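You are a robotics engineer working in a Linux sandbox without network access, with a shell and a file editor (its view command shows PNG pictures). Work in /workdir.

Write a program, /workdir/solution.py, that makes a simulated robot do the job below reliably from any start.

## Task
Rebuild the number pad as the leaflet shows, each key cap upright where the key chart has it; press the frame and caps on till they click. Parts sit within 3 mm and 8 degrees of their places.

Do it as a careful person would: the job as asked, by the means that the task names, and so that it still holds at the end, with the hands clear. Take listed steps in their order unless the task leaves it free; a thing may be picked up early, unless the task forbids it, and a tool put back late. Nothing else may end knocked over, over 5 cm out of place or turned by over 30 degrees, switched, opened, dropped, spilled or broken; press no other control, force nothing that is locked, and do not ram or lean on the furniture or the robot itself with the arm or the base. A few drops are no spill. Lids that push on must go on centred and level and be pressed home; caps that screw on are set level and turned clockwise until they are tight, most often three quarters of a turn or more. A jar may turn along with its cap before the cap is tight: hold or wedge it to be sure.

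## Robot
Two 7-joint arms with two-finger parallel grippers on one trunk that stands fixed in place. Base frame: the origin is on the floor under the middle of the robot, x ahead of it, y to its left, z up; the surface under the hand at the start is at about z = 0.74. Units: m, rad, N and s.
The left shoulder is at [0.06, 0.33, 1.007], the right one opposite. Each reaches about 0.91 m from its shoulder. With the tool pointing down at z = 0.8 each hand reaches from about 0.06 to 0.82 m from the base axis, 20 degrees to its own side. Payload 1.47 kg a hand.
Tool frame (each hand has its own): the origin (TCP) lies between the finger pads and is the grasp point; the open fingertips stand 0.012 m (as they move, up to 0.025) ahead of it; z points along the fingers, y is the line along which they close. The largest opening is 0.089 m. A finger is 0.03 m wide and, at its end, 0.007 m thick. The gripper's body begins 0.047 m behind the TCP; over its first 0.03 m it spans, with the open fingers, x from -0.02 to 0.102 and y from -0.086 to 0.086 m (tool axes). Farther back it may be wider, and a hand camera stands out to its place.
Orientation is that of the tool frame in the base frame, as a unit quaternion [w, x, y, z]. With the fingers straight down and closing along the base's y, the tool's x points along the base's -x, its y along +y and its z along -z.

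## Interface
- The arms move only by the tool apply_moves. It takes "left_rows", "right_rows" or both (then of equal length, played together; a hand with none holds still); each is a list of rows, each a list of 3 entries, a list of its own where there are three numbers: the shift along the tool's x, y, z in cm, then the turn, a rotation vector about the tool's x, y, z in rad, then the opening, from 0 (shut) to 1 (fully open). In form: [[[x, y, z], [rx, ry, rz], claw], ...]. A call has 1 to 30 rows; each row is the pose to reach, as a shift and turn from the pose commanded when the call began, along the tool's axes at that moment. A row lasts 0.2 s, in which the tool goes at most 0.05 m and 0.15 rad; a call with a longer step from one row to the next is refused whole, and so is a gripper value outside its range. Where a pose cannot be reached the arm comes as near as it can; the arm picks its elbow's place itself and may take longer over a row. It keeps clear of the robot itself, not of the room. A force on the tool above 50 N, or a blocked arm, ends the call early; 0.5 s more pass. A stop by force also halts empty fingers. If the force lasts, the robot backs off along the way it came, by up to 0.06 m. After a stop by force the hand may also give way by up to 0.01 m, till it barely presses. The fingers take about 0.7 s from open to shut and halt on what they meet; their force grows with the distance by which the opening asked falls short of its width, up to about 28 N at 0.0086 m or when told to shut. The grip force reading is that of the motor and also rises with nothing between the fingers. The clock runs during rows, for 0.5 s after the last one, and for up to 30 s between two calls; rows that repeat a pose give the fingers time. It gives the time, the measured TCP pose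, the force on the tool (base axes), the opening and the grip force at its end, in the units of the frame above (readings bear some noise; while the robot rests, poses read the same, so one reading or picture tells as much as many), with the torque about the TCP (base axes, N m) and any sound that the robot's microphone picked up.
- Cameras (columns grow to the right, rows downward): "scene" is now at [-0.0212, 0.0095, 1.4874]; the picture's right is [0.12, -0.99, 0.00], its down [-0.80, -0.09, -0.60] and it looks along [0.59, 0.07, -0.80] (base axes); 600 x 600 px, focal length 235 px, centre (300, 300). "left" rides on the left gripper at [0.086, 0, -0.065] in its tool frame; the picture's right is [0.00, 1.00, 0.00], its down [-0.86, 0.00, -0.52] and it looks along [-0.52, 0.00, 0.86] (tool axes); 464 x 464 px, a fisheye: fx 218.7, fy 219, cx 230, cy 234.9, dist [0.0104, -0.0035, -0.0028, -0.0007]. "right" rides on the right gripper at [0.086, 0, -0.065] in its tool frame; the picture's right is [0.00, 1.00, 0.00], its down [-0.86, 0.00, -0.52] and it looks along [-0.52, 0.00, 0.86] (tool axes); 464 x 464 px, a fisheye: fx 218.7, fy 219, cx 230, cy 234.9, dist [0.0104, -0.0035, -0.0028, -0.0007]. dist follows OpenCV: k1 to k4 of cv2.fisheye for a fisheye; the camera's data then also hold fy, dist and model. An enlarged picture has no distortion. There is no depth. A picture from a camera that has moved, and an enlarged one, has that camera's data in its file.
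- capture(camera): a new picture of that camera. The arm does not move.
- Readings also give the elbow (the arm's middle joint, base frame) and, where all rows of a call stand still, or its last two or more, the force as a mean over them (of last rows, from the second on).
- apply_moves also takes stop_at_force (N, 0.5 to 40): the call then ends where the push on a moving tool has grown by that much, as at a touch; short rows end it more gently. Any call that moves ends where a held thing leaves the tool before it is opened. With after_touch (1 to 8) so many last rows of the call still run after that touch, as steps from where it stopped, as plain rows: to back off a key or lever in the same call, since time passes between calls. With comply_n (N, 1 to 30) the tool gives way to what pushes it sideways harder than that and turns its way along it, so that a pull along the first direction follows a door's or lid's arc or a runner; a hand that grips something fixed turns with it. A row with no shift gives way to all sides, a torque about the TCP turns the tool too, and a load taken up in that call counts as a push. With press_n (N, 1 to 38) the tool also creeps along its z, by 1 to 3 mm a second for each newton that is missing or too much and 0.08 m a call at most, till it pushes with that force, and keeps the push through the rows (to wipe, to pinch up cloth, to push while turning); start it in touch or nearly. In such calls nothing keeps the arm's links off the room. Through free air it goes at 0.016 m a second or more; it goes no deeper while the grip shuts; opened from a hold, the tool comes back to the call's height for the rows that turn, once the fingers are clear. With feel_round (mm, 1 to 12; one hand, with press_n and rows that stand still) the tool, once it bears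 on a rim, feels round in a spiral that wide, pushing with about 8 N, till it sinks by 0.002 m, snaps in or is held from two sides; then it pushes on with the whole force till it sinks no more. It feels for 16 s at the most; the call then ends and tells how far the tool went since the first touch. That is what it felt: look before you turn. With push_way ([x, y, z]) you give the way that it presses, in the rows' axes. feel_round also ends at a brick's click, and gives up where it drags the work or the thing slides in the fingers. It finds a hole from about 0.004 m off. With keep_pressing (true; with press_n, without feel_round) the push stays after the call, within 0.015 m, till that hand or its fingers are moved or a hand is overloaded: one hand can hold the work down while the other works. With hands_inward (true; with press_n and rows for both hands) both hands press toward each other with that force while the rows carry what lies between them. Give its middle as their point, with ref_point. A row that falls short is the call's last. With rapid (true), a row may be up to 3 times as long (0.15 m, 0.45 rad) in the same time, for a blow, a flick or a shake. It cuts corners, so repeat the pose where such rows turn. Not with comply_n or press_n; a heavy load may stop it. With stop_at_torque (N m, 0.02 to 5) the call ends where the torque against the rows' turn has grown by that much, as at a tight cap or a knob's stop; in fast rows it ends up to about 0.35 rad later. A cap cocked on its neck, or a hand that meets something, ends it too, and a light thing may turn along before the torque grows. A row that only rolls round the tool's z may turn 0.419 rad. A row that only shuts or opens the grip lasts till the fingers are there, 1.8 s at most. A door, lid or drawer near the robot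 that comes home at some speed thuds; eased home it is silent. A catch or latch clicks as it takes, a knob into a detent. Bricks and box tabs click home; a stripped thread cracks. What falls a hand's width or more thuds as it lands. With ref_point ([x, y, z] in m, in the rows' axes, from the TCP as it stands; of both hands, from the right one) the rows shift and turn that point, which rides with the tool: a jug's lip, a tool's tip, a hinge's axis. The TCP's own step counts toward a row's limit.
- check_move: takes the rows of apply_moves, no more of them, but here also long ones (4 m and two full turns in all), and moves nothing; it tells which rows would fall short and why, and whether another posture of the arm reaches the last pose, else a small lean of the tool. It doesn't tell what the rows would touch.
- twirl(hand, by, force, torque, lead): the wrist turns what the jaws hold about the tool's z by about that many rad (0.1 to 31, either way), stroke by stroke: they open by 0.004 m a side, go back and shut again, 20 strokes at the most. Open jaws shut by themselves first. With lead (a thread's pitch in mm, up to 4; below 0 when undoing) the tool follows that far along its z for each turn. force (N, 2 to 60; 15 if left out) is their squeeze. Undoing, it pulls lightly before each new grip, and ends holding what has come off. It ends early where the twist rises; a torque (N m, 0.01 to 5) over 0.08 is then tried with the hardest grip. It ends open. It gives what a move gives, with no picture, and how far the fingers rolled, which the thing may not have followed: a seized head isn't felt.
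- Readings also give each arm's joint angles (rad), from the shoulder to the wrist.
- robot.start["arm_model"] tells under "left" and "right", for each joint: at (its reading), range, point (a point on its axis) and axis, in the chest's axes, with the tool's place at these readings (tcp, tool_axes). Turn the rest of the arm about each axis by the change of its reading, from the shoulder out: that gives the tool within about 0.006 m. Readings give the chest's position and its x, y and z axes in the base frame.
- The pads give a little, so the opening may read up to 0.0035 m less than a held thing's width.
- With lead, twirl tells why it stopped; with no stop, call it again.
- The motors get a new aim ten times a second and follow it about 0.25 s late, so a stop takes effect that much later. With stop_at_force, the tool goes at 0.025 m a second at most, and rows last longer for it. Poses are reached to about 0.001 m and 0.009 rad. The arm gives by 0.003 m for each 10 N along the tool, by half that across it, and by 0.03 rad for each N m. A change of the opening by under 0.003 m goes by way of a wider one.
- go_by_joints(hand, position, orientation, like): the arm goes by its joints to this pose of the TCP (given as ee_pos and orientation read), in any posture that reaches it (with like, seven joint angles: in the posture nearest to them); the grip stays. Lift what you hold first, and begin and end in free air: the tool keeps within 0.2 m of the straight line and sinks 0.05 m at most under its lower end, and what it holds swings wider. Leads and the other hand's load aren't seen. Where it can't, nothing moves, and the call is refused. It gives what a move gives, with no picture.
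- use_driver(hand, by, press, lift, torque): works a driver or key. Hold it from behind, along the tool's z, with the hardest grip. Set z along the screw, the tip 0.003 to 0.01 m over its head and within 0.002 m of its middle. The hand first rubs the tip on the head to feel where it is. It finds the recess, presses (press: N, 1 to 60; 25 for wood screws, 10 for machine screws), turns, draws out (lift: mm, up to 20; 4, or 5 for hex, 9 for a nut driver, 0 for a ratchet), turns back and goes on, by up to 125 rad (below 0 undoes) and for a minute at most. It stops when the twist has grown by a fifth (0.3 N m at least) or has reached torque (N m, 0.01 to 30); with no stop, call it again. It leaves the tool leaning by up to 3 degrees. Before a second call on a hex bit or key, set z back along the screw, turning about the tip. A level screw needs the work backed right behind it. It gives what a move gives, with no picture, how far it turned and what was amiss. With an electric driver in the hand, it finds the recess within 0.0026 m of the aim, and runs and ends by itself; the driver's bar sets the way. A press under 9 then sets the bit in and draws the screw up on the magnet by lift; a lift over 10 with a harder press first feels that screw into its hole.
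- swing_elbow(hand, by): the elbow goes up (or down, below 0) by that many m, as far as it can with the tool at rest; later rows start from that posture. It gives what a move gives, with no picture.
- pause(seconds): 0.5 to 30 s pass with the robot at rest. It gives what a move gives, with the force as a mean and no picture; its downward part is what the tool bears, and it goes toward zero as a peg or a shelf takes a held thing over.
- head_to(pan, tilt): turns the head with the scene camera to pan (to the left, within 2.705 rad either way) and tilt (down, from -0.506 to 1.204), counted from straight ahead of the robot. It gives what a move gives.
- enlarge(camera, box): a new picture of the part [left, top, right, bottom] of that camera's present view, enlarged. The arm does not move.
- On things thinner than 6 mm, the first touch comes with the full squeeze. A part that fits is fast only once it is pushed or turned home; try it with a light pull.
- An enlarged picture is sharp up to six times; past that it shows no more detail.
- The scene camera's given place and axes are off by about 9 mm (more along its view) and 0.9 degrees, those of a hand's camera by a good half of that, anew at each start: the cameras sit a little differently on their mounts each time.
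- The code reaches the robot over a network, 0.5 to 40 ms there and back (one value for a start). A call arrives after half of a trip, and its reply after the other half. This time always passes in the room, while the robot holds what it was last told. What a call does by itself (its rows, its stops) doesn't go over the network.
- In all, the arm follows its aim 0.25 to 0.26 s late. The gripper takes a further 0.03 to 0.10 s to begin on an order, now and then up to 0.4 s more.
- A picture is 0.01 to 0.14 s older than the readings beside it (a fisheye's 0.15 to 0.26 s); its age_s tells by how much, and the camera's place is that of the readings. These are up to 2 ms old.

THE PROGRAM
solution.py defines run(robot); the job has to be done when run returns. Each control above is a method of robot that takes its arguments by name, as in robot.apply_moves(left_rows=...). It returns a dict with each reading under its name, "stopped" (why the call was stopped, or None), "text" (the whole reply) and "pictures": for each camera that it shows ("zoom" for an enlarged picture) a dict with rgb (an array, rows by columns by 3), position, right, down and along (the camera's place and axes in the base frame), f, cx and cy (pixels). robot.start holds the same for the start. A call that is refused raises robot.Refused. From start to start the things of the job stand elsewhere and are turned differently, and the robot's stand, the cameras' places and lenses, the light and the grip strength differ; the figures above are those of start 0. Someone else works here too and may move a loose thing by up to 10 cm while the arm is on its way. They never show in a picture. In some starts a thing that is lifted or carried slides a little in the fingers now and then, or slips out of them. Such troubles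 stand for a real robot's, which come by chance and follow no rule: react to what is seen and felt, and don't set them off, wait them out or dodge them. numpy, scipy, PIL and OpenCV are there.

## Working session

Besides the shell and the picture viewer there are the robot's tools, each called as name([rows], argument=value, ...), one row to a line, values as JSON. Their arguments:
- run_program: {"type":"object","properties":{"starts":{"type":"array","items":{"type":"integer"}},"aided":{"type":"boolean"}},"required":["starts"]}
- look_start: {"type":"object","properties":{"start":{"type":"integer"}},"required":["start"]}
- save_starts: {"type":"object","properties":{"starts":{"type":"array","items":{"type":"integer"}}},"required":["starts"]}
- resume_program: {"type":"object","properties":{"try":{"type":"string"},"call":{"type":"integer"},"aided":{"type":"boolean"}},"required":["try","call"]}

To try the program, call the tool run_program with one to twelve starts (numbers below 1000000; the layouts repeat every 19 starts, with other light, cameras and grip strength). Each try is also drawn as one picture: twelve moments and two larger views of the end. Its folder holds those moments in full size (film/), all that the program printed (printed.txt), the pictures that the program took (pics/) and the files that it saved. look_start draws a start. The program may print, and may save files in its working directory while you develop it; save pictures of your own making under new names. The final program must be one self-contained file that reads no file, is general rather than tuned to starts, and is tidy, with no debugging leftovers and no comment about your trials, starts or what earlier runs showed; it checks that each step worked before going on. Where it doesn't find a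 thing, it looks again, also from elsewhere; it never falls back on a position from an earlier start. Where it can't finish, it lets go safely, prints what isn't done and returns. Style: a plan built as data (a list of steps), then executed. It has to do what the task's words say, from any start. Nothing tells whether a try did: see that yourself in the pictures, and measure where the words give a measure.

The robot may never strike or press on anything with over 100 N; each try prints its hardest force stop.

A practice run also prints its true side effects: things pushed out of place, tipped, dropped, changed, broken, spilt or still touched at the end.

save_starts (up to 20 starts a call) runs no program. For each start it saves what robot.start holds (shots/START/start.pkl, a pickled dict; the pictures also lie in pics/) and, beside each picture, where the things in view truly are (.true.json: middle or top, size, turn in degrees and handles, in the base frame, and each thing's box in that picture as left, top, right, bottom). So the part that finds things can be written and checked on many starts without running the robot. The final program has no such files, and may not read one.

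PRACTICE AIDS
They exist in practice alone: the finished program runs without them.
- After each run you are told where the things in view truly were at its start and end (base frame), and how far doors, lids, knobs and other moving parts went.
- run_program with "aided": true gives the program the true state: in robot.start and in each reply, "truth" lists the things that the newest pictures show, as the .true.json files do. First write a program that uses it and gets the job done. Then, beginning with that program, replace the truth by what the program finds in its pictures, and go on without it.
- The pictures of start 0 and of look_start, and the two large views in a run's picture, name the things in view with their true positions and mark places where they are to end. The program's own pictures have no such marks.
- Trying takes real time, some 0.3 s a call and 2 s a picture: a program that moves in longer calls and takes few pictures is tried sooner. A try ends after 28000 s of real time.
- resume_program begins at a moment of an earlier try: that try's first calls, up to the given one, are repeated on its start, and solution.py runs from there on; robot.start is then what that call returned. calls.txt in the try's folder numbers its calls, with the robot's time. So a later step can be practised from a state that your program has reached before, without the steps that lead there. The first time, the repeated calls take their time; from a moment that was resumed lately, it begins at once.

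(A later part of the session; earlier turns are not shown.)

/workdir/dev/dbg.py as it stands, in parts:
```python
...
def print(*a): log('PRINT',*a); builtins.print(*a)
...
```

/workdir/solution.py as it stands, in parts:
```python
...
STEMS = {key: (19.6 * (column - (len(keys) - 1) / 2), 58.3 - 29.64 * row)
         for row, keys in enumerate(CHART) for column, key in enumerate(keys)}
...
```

run_program(starts=[102,103,104,105,106,107,108,109,110,111], aided=false)

```text
start 102: the program ran to its end; ended at 1113 s after 857 calls; force stops 0; side effects: none; picture: runs/039_start102/film.png
truly, at the start (base frame, m): keypad case middle [0.594, -0.023, 0.753], turned -91.0 degrees; switch board middle [0.527, 0.131, 0.746], turned -85.0 degrees; top frame middle [0.608, 0.267, 0.752], turned 65.0 degrees; key cap middle [0.341, -0.094, 0.746], turned 99.0 degrees; key cap middle [0.724, -0.084, 0.746], turned 149.0 degrees; key cap middle [0.441, -0.049, 0.746], turned 4.0 degrees; key cap middle [0.551, -0.312, 0.746], turned 10.0 degrees; key cap middle [0.74, 0.072, 0.746], turned -137.0 degrees; key cap middle [0.435, -0.239, 0.746], turned -37.0 degrees; key cap middle [0.379, -0.051, 0.746], turned 137.0 degrees; key cap middle [0.565, -0.102, 0.746], turned 24.0 degrees; key cap middle [0.472, -0.127, 0.746], turned -53.0 degrees; key cap middle [0.581, -0.142, 0.746], turned 122.0 degrees; key cap middle [0.65, -0.155, 0.746], turned 154.0 degrees; key cap middle [0.454, -0.291, 0.746], turned -10.0 degrees; key cap middle [0.632, -0.206, 0.746], turned -167.0 degrees
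truly, at the end (base frame, m): keypad case middle [0.594, -0.023, 0.753], turned -91.0 degrees; switch board middle [0.594, -0.023, 0.763], turned -91.0 degrees; top frame middle [0.594, -0.023, 0.771], turned -91.0 degrees; key cap middle [0.652, -0.004, 0.778], turned -92.0 degrees; key cap middle [0.652, -0.024, 0.778], turned -91.0 degrees; key cap middle [0.652, -0.043, 0.778], turned -91.0 degrees; key cap middle [0.623, -0.004, 0.778], turned -90.0 degrees; key cap middle [0.622, -0.023, 0.778], turned -91.0 degrees; key cap middle [0.622, -0.043, 0.778], turned -91.0 degrees; key cap middle [0.593, -0.003, 0.778], turned -91.0 degrees; key cap middle [0.593, -0.023, 0.778], turned -91.0 degrees; key cap middle [0.593, -0.042, 0.778], turned -91.0 degrees; key cap middle [0.564, -0.003, 0.778], turned -91.0 degrees; key cap middle [0.563, -0.022, 0.778], turned -91.0 degrees; key cap middle [0.563, -0.042, 0.778], turned -91.0 degrees; key cap middle [0.534, -0.022, 0.778], turned -91.0 degrees
Trouble while trying to find all parts: nothing is seen of 9.
The number pad is rebuilt.

start 103: the program ran to its end; ended at 1588 s after 1224 calls; force stops 0; side effects: none; picture: runs/039_start103/film.png
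truly, at the start (base frame, m): keypad case middle [0.596, 0.04, 0.753], turned -90.0 degrees; switch board middle [0.61, 0.159, 0.746], turned -87.0 degrees; top frame middle [0.605, 0.343, 0.752], turned 87.0 degrees; key cap middle [0.413, 0.071, 0.746], turned -119.0 degrees; key cap middle [0.464, -0.029, 0.746], turned -85.0 degrees; key cap middle [0.442, 0.14, 0.746], turned 133.0 degrees; key cap middle [0.736, 0.162, 0.746], turned -148.0 degrees; key cap middle [0.513, -0.072, 0.746], turned -56.0 degrees; key cap middle [0.712, -0.145, 0.746], turned 166.0 degrees; key cap middle [0.733, -0.013, 0.746], turned 88.0 degrees; key cap middle [0.611, -0.032, 0.746], turned 79.0 degrees; key cap middle [0.72, 0.029, 0.746], turned -162.0 degrees; key cap middle [0.589, -0.08, 0.746], turned 160.0 degrees; key cap middle [0.661, -0.049, 0.746], turned 159.0 degrees; key cap middle [0.498, 0.122, 0.746], turned -33.0 degrees; key cap middle [0.464, -0.204, 0.746], turned -155.0 degrees
truly, at the end (base frame, m): keypad case middle [0.596, 0.04, 0.753], turned -90.0 degrees; switch board middle [0.596, 0.04, 0.763], turned -90.0 degrees; top frame middle [0.596, 0.04, 0.771], turned -90.0 degrees; key cap middle [0.654, 0.059, 0.778], turned -90.0 degrees; key cap middle [0.654, 0.04, 0.778], turned -91.0 degrees; key cap middle [0.654, 0.02, 0.778], turned -90.0 degrees; key cap middle [0.625, 0.059, 0.778], turned -90.0 degrees; key cap middle [0.625, 0.04, 0.778], turned -90.0 degrees; key cap middle [0.625, 0.02, 0.778], turned -90.0 degrees; key cap middle [0.595, 0.059, 0.778], turned -90.0 degrees; key cap middle [0.595, 0.04, 0.778], turned -90.0 degrees; key cap middle [0.595, 0.02, 0.778], turned -90.0 degrees; key cap middle [0.566, 0.059, 0.778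], turned -90.0 degrees; key cap middle [0.566, 0.04, 0.778], turned -90.0 degrees; key cap middle [0.566, 0.02, 0.778], turned -90.0 degrees; key cap middle [0.536, 0.04, 0.778], turned -90.0 degrees
Trouble while trying to press on the cap 1: stopped (right hand): the held thing left the tool; the commanded pose is now the measured one.
Trouble while trying to press on the cap +: stopped (right hand): the held thing left the tool; the commanded pose is now the measured one.
The number pad is rebuilt.

start 104: the program ran to its end; ended at 937 s after 786 calls; force stops 0; side effects: none; picture: runs/039_start104/film.png
truly, at the start (base frame, m): keypad case middle [0.43, -0.013, 0.753], turned -94.0 degrees; switch board middle [0.601, 0.112, 0.746], turned -93.0 degrees; top frame middle [0.581, 0.254, 0.752], turned 69.0 degrees; key cap middle [0.62, -0.064, 0.746], turned 24.0 degrees; key cap middle [0.64, -0.017, 0.746], turned -111.0 degrees; key cap middle [0.589, -0.159, 0.746], turned -17.0 degrees; key cap middle [0.711, 0.075, 0.746], turned 142.0 degrees; key cap middle [0.685, -0.021, 0.746], turned -114.0 degrees; key cap middle [0.577, -0.016, 0.746], turned 166.0 degrees; key cap middle [0.592, -0.351, 0.746], turned -130.0 degrees; key cap middle [0.398, -0.118, 0.746], turned 123.0 degrees; key cap middle [0.625, -0.102, 0.746], turned 3.0 degrees; key cap middle [0.657, -0.164, 0.746], turned 14.0 degrees; key cap middle [0.438, -0.262, 0.746], turned -3.0 degrees; key cap middle [0.554, -0.189, 0.746], turned 94.0 degrees; key cap middle [0.473, -0.152, 0.746], turned 166.0 degrees
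truly, at the end (base frame, m): keypad case middle [0.431, -0.013, 0.753], turned -94.0 degrees; switch board middle [0.431, -0.013, 0.763], turned -94.0 degrees; top frame middle [0.431, -0.013, 0.771], turned -94.0 degrees; key cap middle [0.49, 0.002, 0.778], turned -97.0 degrees; key cap middle [0.488, -0.018, 0.778], turned -94.0 degrees; key cap middle [0.487, -0.037, 0.778], turned -94.0 degrees; key cap middle [0.46, 0.004, 0.778], turned -95.0 degrees; key cap middle [0.459, -0.015, 0.778], turned -94.0 degrees; key cap middle [0.458, -0.035, 0.778], turned -94.0 degrees; key cap middle [0.431, 0.006, 0.778], turned -93.0 degrees; key cap middle [0.43, -0.013, 0.778], turned -94.0 degrees; key cap middle [0.428, -0.033, 0.778], turned -93.0 degrees; key cap middle [0.402, 0.008, 0.778], turned -94.0 degrees; key cap middle [0.4, -0.011, 0.778], turned -94.0 degrees; key cap middle [0.399, -0.03, 0.778], turned -94.0 degrees; key cap middle [0.371, -0.009, 0.778], turned -94.0 degrees
Trouble while trying to press on the cap 4: 4 is not where it was.
The number pad is rebuilt.

start 105: the program ran to its end; ended at 885 s after 756 calls; force stops 0; side effects: none; picture: runs/039_start105/film.png
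truly, at the start (base frame, m): keypad case middle [0.438, 0.081, 0.753], turned -28.0 degrees; switch board middle [0.627, 0.189, 0.746], turned -79.0 degrees; top frame middle [0.649, 0.315, 0.752], turned 98.0 degrees; key cap middle [0.752, -0.121, 0.746], turned 134.0 degrees; key cap middle [0.622, -0.117, 0.746], turned -125.0 degrees; key cap middle [0.629, 0.07, 0.746], turned -74.0 degrees; key cap middle [0.51, -0.202, 0.746], turned -145.0 degrees; key cap middle [0.609, -0.173, 0.746], turned 61.0 degrees; key cap middle [0.704, -0.12, 0.746], turned -1.0 degrees; key cap middle [0.612, -0.05, 0.746], turned -131.0 degrees; key cap middle [0.715, 0.037, 0.746], turned 146.0 degrees; key cap middle [0.685, -0.029, 0.746], turned 156.0 degrees; key cap middle [0.584, -0.096, 0.746], turned 0.0 degrees; key cap middle [0.401, -0.102, 0.746], turned -126.0 degrees; key cap middle [0.558, 0.029, 0.746], turned 127.0 degrees; key cap middle [0.752, -0.227, 0.746], turned 44.0 degrees
truly, at the end (base frame, m): keypad case middle [0.438, 0.081, 0.753], turned -28.0 degrees; switch board middle [0.438, 0.08, 0.763], turned -28.0 degrees; top frame middle [0.438, 0.081, 0.771], turned -28.0 degrees; key cap middle [0.448, 0.141, 0.778], turned -28.0 degrees; key cap middle [0.466, 0.132, 0.778], turned -28.0 degrees; key cap middle [0.483, 0.122, 0.778], turned -27.0 degrees; key cap middle [0.434, 0.115, 0.778], turned -29.0 degrees; key cap middle [0.452, 0.106, 0.778], turned -28.0 degrees; key cap middle [0.469, 0.096, 0.778], turned -29.0 degrees; key cap middle [0.421, 0.089, 0.778], turned -28.0 degrees; key cap middle [0.438, 0.08, 0.778], turned -28.0 degrees; key cap middle [0.455, 0.07, 0.778], turned -28.0 degrees; key cap middle [0.407, 0.063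, 0.778], turned -28.0 degrees; key cap middle [0.424, 0.054, 0.778], turned -28.0 degrees; key cap middle [0.441, 0.044, 0.778], turned -28.0 degrees; key cap middle [0.41, 0.028, 0.778], turned -29.0 degrees
The number pad is rebuilt.

start 106: the program ran to its end; ended at 1217 s after 922 calls; force stops 0; side effects: none; picture: runs/039_start106/film.png
truly, at the start (base frame, m): keypad case middle [0.568, 0.045, 0.753], turned 86.0 degrees; switch board middle [0.578, 0.187, 0.746], turned -86.0 degrees; top frame middle [0.579, 0.302, 0.752], turned -82.0 degrees; key cap middle [0.705, -0.088, 0.746], turned 31.0 degrees; key cap middle [0.617, -0.158, 0.746], turned 30.0 degrees; key cap middle [0.729, 0.126, 0.746], turned 173.0 degrees; key cap middle [0.64, -0.243, 0.746], turned -160.0 degrees; key cap middle [0.418, 0.057, 0.746], turned -106.0 degrees; key cap middle [0.658, -0.052, 0.746], turned -66.0 degrees; key cap middle [0.363, -0.1, 0.746], turned -31.0 degrees; key cap middle [0.606, -0.101, 0.746], turned 127.0 degrees; key cap middle [0.548, -0.048, 0.746], turned -153.0 degrees; key cap middle [0.405, -0.114, 0.746], turned -4.0 degrees; key cap middle [0.726, -0.002, 0.746], turned -88.0 degrees; key cap middle [0.371, 0.01, 0.746], turned -117.0 degrees; key cap middle [0.54, -0.184, 0.746], turned -38.0 degrees
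truly, at the end (base frame, m): keypad case middle [0.561, 0.047, 0.753], turned 87.0 degrees; switch board middle [0.561, 0.047, 0.763], turned 87.0 degrees; top frame middle [0.561, 0.047, 0.771], turned 87.0 degrees; key cap middle [0.502, 0.031, 0.778], turned 86.0 degrees; key cap middle [0.503, 0.05, 0.778], turned 87.0 degrees; key cap middle [0.504, 0.07, 0.778], turned 87.0 degrees; key cap middle [0.531, 0.029, 0.778], turned 87.0 degrees; key cap middle [0.532, 0.048, 0.778], turned 87.0 degrees; key cap middle [0.534, 0.068, 0.778], turned 87.0 degrees; key cap middle [0.561, 0.027, 0.778], turned 87.0 degrees; key cap middle [0.562, 0.047, 0.778], turned 87.0 degrees; key cap middle [0.563, 0.066, 0.778], turned 87.0 degrees; key cap middle [0.59, 0.025, 0.778], turned 87.0 degrees; key cap middle [0.591, 0.045, 0.778], turned 87.0 degrees; key cap middle [0.592, 0.064, 0.778], turned 87.0 degrees; key cap middle [0.621, 0.043, 0.778], turned 87.0 degrees
Trouble while trying to set the switch board on the case's pegs: stopped (left hand): the held thing left the tool; the commanded pose is now the measured one.
Trouble while trying to press on the cap 7: 7 is not where it was.
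The number pad is rebuilt.

start 107: the program ran to its end; ended at 1115 s after 869 calls; force stops 0; side effects: none; picture: runs/039_start107/film.png
truly, at the start (base frame, m): keypad case middle [0.701, 0.027, 0.753], turned -88.0 degrees; switch board middle [0.698, 0.164, 0.746], turned -94.0 degrees; top frame middle [0.67, 0.307, 0.752], turned 97.0 degrees; key cap middle [0.802, 0.101, 0.746], turned 78.0 degrees; key cap middle [0.754, -0.245, 0.746], turned 9.0 degrees; key cap middle [0.574, 0.211, 0.746], turned 170.0 degrees; key cap middle [0.737, -0.131, 0.746], turned 41.0 degrees; key cap middle [0.636, -0.092, 0.746], turned 16.0 degrees; key cap middle [0.549, 0.077, 0.746], turned 131.0 degrees; key cap middle [0.712, -0.3, 0.746], turned 129.0 degrees; key cap middle [0.778, -0.195, 0.746], turned 154.0 degrees; key cap middle [0.437, -0.084, 0.746], turned 171.0 degrees; key cap middle [0.517, 0.013, 0.746], turned -34.0 degrees; key cap middle [0.551, -0.106, 0.746], turned 131.0 degrees; key cap middle [0.763, -0.048, 0.746], turned 154.0 degrees; key cap middle [0.61, -0.23, 0.746], turned 90.0 degrees
truly, at the end (base frame, m): keypad case middle [0.63, 0.05, 0.753], turned -88.0 degrees; switch board middle [0.63, 0.05, 0.763], turned -88.0 degrees; top frame middle [0.63, 0.05, 0.771], turned -88.0 degrees; key cap middle [0.687, 0.072, 0.778], turned -87.0 degrees; key cap middle [0.687, 0.053, 0.778], turned -88.0 degrees; key cap middle [0.688, 0.033, 0.778], turned -88.0 degrees; key cap middle [0.657, 0.071, 0.778], turned -87.0 degrees; key cap middle [0.658, 0.051, 0.778], turned -88.0 degrees; key cap middle [0.659, 0.032, 0.778], turned -87.0 degrees; key cap middle [0.628, 0.069, 0.778], turned -87.0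 degrees; key cap middle [0.629, 0.05, 0.778], turned -87.0 degrees; key cap middle [0.629, 0.031, 0.778], turned -88.0 degrees; key cap middle [0.598, 0.068, 0.778], turned -87.0 degrees; key cap middle [0.599, 0.049, 0.778], turned -87.0 degrees; key cap middle [0.6, 0.029, 0.778], turned -88.0 degrees; key cap middle [0.57, 0.048, 0.778], turned -88.0 degrees
The number pad is rebuilt.

start 108: the program ran to its end; ended at 862 s after 710 calls; force stops 0; side effects: none; picture: runs/039_start108/film.png
truly, at the start (base frame, m): keypad case middle [0.625, 0.056, 0.753], turned -91.0 degrees; switch board middle [0.614, 0.166, 0.746], turned -88.0 degrees; top frame middle [0.516, 0.28, 0.752], turned -82.0 degrees; key cap middle [0.58, -0.106, 0.746], turned -75.0 degrees; key cap middle [0.411, 0.045, 0.746], turned 22.0 degrees; key cap middle [0.637, -0.039, 0.746], turned -21.0 degrees; key cap middle [0.381, -0.07, 0.746], turned -63.0 degrees; key cap middle [0.563, -0.148, 0.746], turned 158.0 degrees; key cap middle [0.604, -0.256, 0.746], turned 132.0 degrees; key cap middle [0.419, -0.171, 0.746], turned -30.0 degrees; key cap middle [0.69, -0.224, 0.746], turned 103.0 degrees; key cap middle [0.632, -0.168, 0.746], turned -122.0 degrees; key cap middle [0.433, 0.123, 0.746], turned -89.0 degrees; key cap middle [0.68, -0.023, 0.746], turned 41.0 degrees; key cap middle [0.481, -0.148, 0.746], turned -115.0 degrees; key cap middle [0.575, -0.032, 0.746], turned 53.0 degrees
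truly, at the end (base frame, m): keypad case middle [0.625, 0.056, 0.753], turned -91.0 degrees; switch board middle [0.625, 0.056, 0.763], turned -91.0 degrees; top frame middle [0.625, 0.056, 0.771], turned -91.0 degrees; key cap middle [0.683, 0.075, 0.778], turned -91.0 degrees; key cap middle [0.683, 0.055, 0.778], turned -91.0 degrees; key cap middle [0.682, 0.036, 0.778], turned -91.0 degrees; key cap middle [0.653, 0.075, 0.778], turned -91.0 degrees; key cap middle [0.653, 0.056, 0.778], turned -91.0 degrees; key cap middle [0.653, 0.036, 0.778], turned -91.0 degrees; key cap middle [0.624, 0.076, 0.778], turned -91.0 degrees; key cap middle [0.624, 0.056, 0.778], turned -90.0 degrees; key cap middle [0.623, 0.037, 0.778], turned -91.0 degrees; key cap middle [0.594, 0.076, 0.778], turned -91.0 degrees; key cap middle [0.594, 0.057, 0.778], turned -90.0 degrees; key cap middle [0.594, 0.037, 0.778], turned -91.0 degrees; key cap middle [0.565, 0.057, 0.778], turned -91.0 degrees
Trouble while trying to press on the cap 9: 9 is not where it was.
The number pad is rebuilt.

start 109: the program ran to its end; ended at 930 s after 787 calls; force stops 0; side effects: none; picture: runs/039_start109/film.png
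truly, at the start (base frame, m): keypad case middle [0.407, 0.065, 0.753], turned 160.0 degrees; switch board middle [0.607, 0.176, 0.746], turned -77.0 degrees; top frame middle [0.545, 0.323, 0.752], turned -99.0 degrees; key cap middle [0.605, -0.062, 0.746], turned -87.0 degrees; key cap middle [0.418, -0.152, 0.746], turned 167.0 degrees; key cap middle [0.542, -0.131, 0.746], turned -32.0 degrees; key cap middle [0.55, -0.274, 0.746], turned -40.0 degrees; key cap middle [0.613, 0.075, 0.746], turned -70.0 degrees; key cap middle [0.454, -0.092, 0.746], turned -66.0 degrees; key cap middle [0.726, -0.082, 0.746], turned 87.0 degrees; key cap middle [0.688, -0.243, 0.746], turned -147.0 degrees; key cap middle [0.626, 0.002, 0.746], turned 6.0 degrees; key cap middle [0.511, -0.089, 0.746], turned 154.0 degrees; key cap middle [0.671, -0.02, 0.746], turned -31.0 degrees; key cap middle [0.403, -0.245, 0.746], turned -135.0 degrees; key cap middle [0.627, -0.292, 0.746], turned 72.0 degrees
truly, at the end (base frame, m): keypad case middle [0.407, 0.065, 0.753], turned 160.0 degrees; switch board middle [0.407, 0.066, 0.763], turned 160.0 degrees; top frame middle [0.407, 0.065, 0.771], turned 160.0 degrees; key cap middle [0.406, 0.004, 0.778], turned 160.0 degrees; key cap middle [0.388, 0.011, 0.778], turned 161.0 degrees; key cap middle [0.37, 0.018, 0.778], turned 160.0 degrees; key cap middle [0.416, 0.032, 0.778], turned 160.0 degrees; key cap middle [0.398, 0.039, 0.778], turned 161.0 degrees; key cap middle [0.379, 0.045, 0.778], turned 160.0 degrees; key cap middle [0.426, 0.06, 0.778], turned 160.0 degrees; key cap middle [0.408, 0.067, 0.778], turned 160.0 degrees; key cap middle [0.389, 0.073, 0.778], turned 160.0 degrees; key cap middle [0.436,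 0.088, 0.778], turned 161.0 degrees; key cap middle [0.418, 0.094, 0.778], turned 161.0 degrees; key cap middle [0.399, 0.101, 0.778], turned 160.0 degrees; key cap middle [0.428, 0.122, 0.778], turned 160.0 degrees
Trouble while trying to press on the cap 4: 4 is not where it was.
The number pad is rebuilt.

start 110: the program ran to its end; ended at 1021 s after 851 calls; force stops 0; side effects: none; picture: runs/039_start110/film.png
truly, at the start (base frame, m): keypad case middle [0.602, -0.025, 0.753], turned 88.0 degrees; switch board middle [0.596, 0.111, 0.746], turned -89.0 degrees; top frame middle [0.547, 0.29, 0.752], turned -55.0 degrees; key cap middle [0.406, -0.184, 0.746], turned 145.0 degrees; key cap middle [0.556, -0.102, 0.746], turned -57.0 degrees; key cap middle [0.705, 0.061, 0.746], turned 101.0 degrees; key cap middle [0.437, -0.02, 0.746], turned 63.0 degrees; key cap middle [0.453, -0.193, 0.746], turned 117.0 degrees; key cap middle [0.69, -0.242, 0.746], turned -137.0 degrees; key cap middle [0.602, -0.221, 0.746], turned 150.0 degrees; key cap middle [0.69, 0.248, 0.746], turned -22.0 degrees; key cap middle [0.561, -0.154, 0.746], turned -125.0 degrees; key cap middle [0.41, 0.047, 0.746], turned 146.0 degrees; key cap middle [0.467, -0.085, 0.746], turned -41.0 degrees; key cap middle [0.364, -0.097, 0.746], turned 159.0 degrees; key cap middle [0.639, -0.147, 0.746], turned -106.0 degrees
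truly, at the end (base frame, m): keypad case middle [0.601, -0.025, 0.753], turned 88.0 degrees; switch board middle [0.601, -0.025, 0.763], turned 88.0 degrees; top frame middle [0.601, -0.025, 0.771], turned 88.0 degrees; key cap middle [0.542, -0.042, 0.778], turned 91.0 degrees; key cap middle [0.543, -0.023, 0.778], turned 87.0 degrees; key cap middle [0.544, -0.004, 0.778], turned 88.0 degrees; key cap middle [0.572, -0.044, 0.778], turned 88.0 degrees; key cap middle [0.573, -0.024, 0.778], turned 89.0 degrees; key cap middle [0.573, -0.005, 0.778], turned 88.0 degrees; key cap middle [0.601, -0.045, 0.778], turned 87.0 degrees; key cap middle [0.602, -0.025, 0.778], turned 88.0 degrees; key cap middle [0.603, -0.006, 0.778], turned 88.0 degrees; key cap middle [0.631, -0.046, 0.778], turned 88.0 degrees; key cap middle [0.632, -0.026, 0.778], turned 88.0 degrees; key cap middle [0.632, -0.007, 0.778], turned 88.0 degrees; key cap middle [0.661, -0.027, 0.778], turned 88.0 degrees
Trouble while trying to press on the cap 2: stopped (left hand): the held thing left the tool; the commanded pose is now the measured one.
The number pad is rebuilt.

start 111: the program ran to its end; ended at 862 s after 738 calls; force stops 0; side effects: none; picture: runs/039_start111/film.png
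truly, at the start (base frame, m): keypad case middle [0.583, 0.052, 0.753], turned -98.0 degrees; switch board middle [0.612, 0.194, 0.746], turned -84.0 degrees; top frame middle [0.439, 0.317, 0.752], turned 77.0 degrees; key cap middle [0.662, -0.202, 0.746], turned -140.0 degrees; key cap middle [0.587, -0.187, 0.746], turned -140.0 degrees; key cap middle [0.63, -0.142, 0.746], turned -136.0 degrees; key cap middle [0.485, -0.122, 0.746], turned 81.0 degrees; key cap middle [0.581, -0.032, 0.746], turned -60.0 degrees; key cap middle [0.632, -0.093, 0.746], turned 139.0 degrees; key cap middle [0.729, -0.044, 0.746], turned -159.0 degrees; key cap middle [0.712, -0.091, 0.746], turned -163.0 degrees; key cap middle [0.672, -0.148, 0.746], turned 115.0 degrees; key cap middle [0.389, -0.143, 0.746], turned 98.0 degrees; key cap middle [0.453, 0.035, 0.746], turned 172.0 degrees; key cap middle [0.518, -0.057, 0.746], turned -39.0 degrees; key cap middle [0.651, -0.304, 0.746], turned -78.0 degrees
truly, at the end (base frame, m): keypad case middle [0.583, 0.052, 0.753], turned -98.0 degrees; switch board middle [0.583, 0.052, 0.763], turned -98.0 degrees; top frame middle [0.583, 0.052, 0.771], turned -98.0 degrees; key cap middle [0.643, 0.064, 0.778], turned -97.0 degrees; key cap middle [0.641, 0.045, 0.778], turned -98.0 degrees; key cap middle [0.638, 0.025, 0.778], turned -95.0 degrees; key cap middle [0.614, 0.068, 0.778], turned -97.0 degrees; key cap middle [0.611, 0.049, 0.778], turned -98.0 degrees; key cap middle [0.609, 0.029, 0.778], turned -97.0 degrees; key cap middle [0.585, 0.072, 0.778], turned -98.0 degrees; key cap middle [0.582, 0.053, 0.778], turned -97.0 degrees; key cap middle [0.579, 0.033, 0.778], turned -97.0 degrees; key cap middle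 [0.555, 0.076, 0.778], turned -98.0 degrees; key cap middle [0.553, 0.056, 0.778], turned -98.0 degrees; key cap middle [0.55, 0.037, 0.778], turned -98.0 degrees; key cap middle [0.524, 0.06, 0.778], turned -98.0 degrees
The number pad is rebuilt.
```

```bash
cd /workdir && for s in 102 103 104 105 106 107 108 109 110 111; do cmp -s solution.py runs/039_start$s/solution.py && echo -n "same " || echo -n "DIFF "; done; echo; grep -c -E "truth|open\(|pickle|imwrite" solution.py; python3 - <<'E'
import numpy as np
from solution import STEMS
# true end poses as reported by the run (mm, degrees): case, board, frame, then the 13 caps
R={
102:"594 -23 -91;594 -23 -91;594 -23 -91;652 -4 -92;652 -24 -91;652 -43 -91;623 -4 -90;622 -23 -91;622 -43 -91;593 -3 -91;593 -23 -91;593 -42 -91;564 -3 -91;563 -22 -91;563 -42 -91;534 -22 -91",
103:"596 40 -90;596 40 -90;596 40 -90;654 59 -90;654 40 -91;654 20 -90;625 59 -90;625 40 -90;625 20 -90;595 59 -90;595 40 -90;595 20 -90;566 59 -90;566 40 -90;566 20 -90;536 40 -90",
104:"431 -13 -94;431 -13 -94;431 -13 -94;490 2 -97;488 -18 -94;487 -37 -94;460 4 -95;459 -15 -94;458 -35 -94;431 6 -93;430 -13 -94;428 -33 -93;402 8 -94;400 -11 -94;399 -30 -94;371 -9 -94",
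105:"438 81 -28;438 80 -28;438 81 -28;448 141 -28;466 132 -28;483 122 -27;434 115 -29;452 106 -28;469 96 -29;421 89 -28;438 80 -28;455 70 -28;407 63 -28;424 54 -28;441 44 -28;410 28 -29",
106:"561 47 87;561 47 87;561 47 87;502 31 86;503 50 87;504 70 87;531 29 87;532 48 87;534 68 87;561 27 87;562 47 87;563 66 87;590 25 87;591 45 87;592 64 87;621 43 87",
107:"630 50 -88;630 50 -88;630 50 -88;687 72 -87;687 53 -88;688 33 -88;657 71 -87;658 51 -88;659 32 -87;628 69 -87;629 50 -87;629 31 -88;598 68 -87;599 49 -87;600 29 -88;570 48 -88",
108:"625 56 -91;625 56 -91;625 56 -91;683 75 -91;683 55 -91;682 36 -91;653 75 -91;653 56 -91;653 36 -91;624 76 -91;624 56 -90;623 37 -91;594 76 -91;594 57 -90;594 37 -91;565 57 -91",
109:"407 65 160;407 66 160;407 65 160;406 4 160;388 11 161;370 18 160;416 32 160;398 39 161;379 45 160;426 60 160;408 67 160;389 73 160;436 88 161;418 94 161;399 101 160;428 122 160",
110:"601 -25 88;601 -25 88;601 -25 88;542 -42 91;543 -23 87;544 -4 88;572 -44 88;573 -24 89;573 -5 88;601 -45 87;602 -25 88;603 -6 88;631 -46 88;632 -26 88;632 -7 88;661 -27 88",
111:"583 52 -98;583 52 -98;583 52 -98;643 64 -97;641 45 -98;638 25 -95;614 68 -97;611 49 -98;609 29 -97;585 72 -98;582 53 -97;579 33 -97;555 76 -98;553 56 -98;550 37 -98;524 60 -98"}
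seats=np.array([(0,0),(0,0),*STEMS.values()])
for s,t in R.items():
    a=np.array([r.split() for r in t.split(';')],float); c=np.radians(a[0,2]); M=np.array([[np.cos(c),-np.sin(c)],[np.sin(c),np.cos(c)]])
    print(s,'worst %.1f mm, %.0f deg'%(np.linalg.norm(a[1:,:2]-a[0,:2]-seats@M.T,axis=1).max(),np.abs(a[1:,2]-a[0,2]).max()))
E
```

```text
same same same same same same same same same same 
0
102 worst 0.8 mm, 1 deg
103 worst 0.9 mm, 1 deg
104 worst 1.5 mm, 3 deg
105 worst 1.3 mm, 1 deg
106 worst 1.1 mm, 1 deg
107 worst 1.6 mm, 1 deg
108 worst 1.1 mm, 1 deg
109 worst 1.7 mm, 1 deg
110 worst 0.9 mm, 3 deg
111 worst 1.1 mm, 3 deg
```

View /workdir/runs/039_start103/film.png

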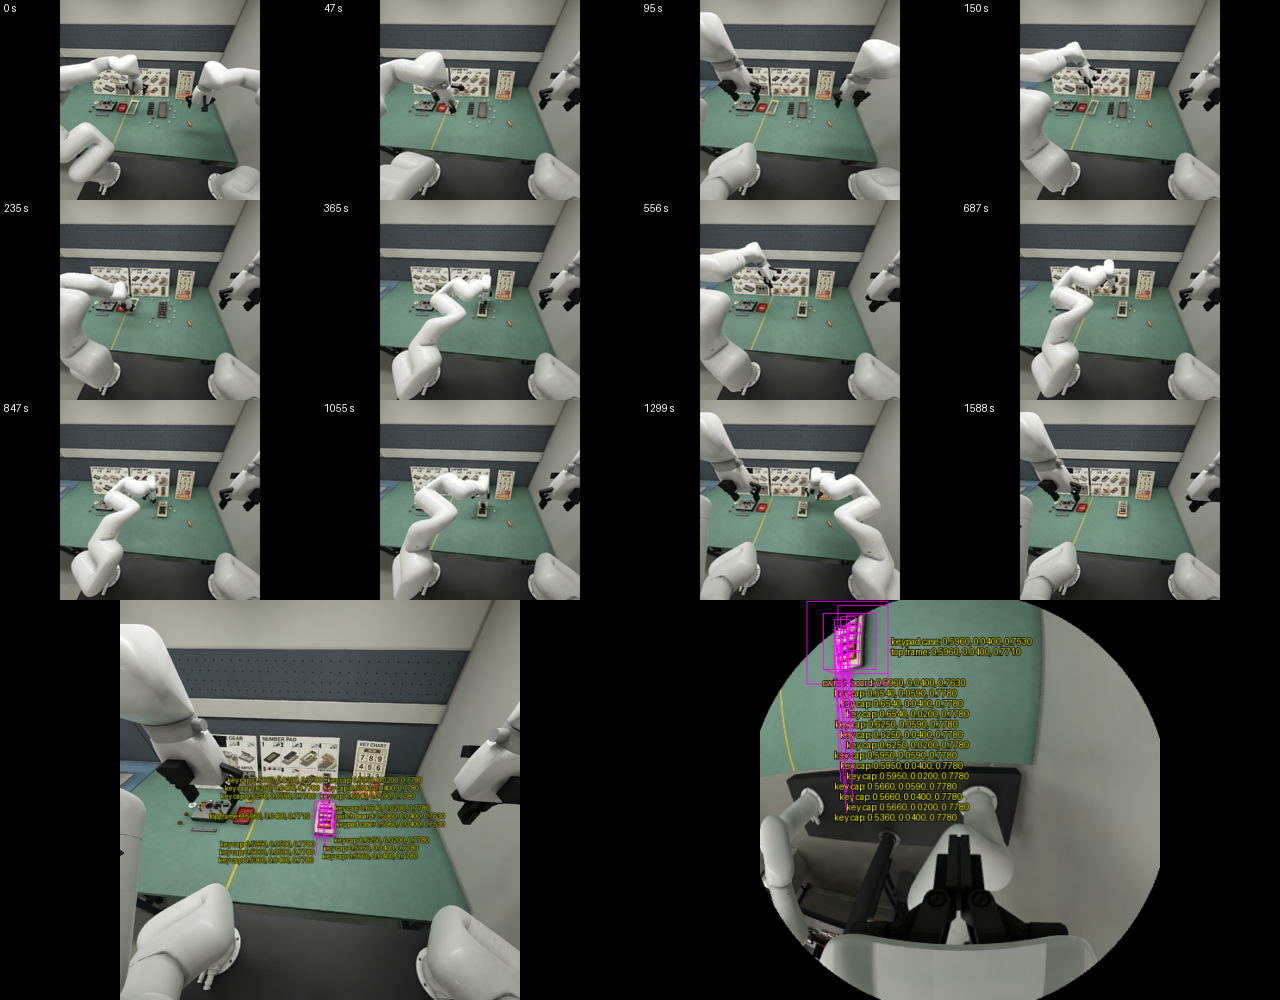

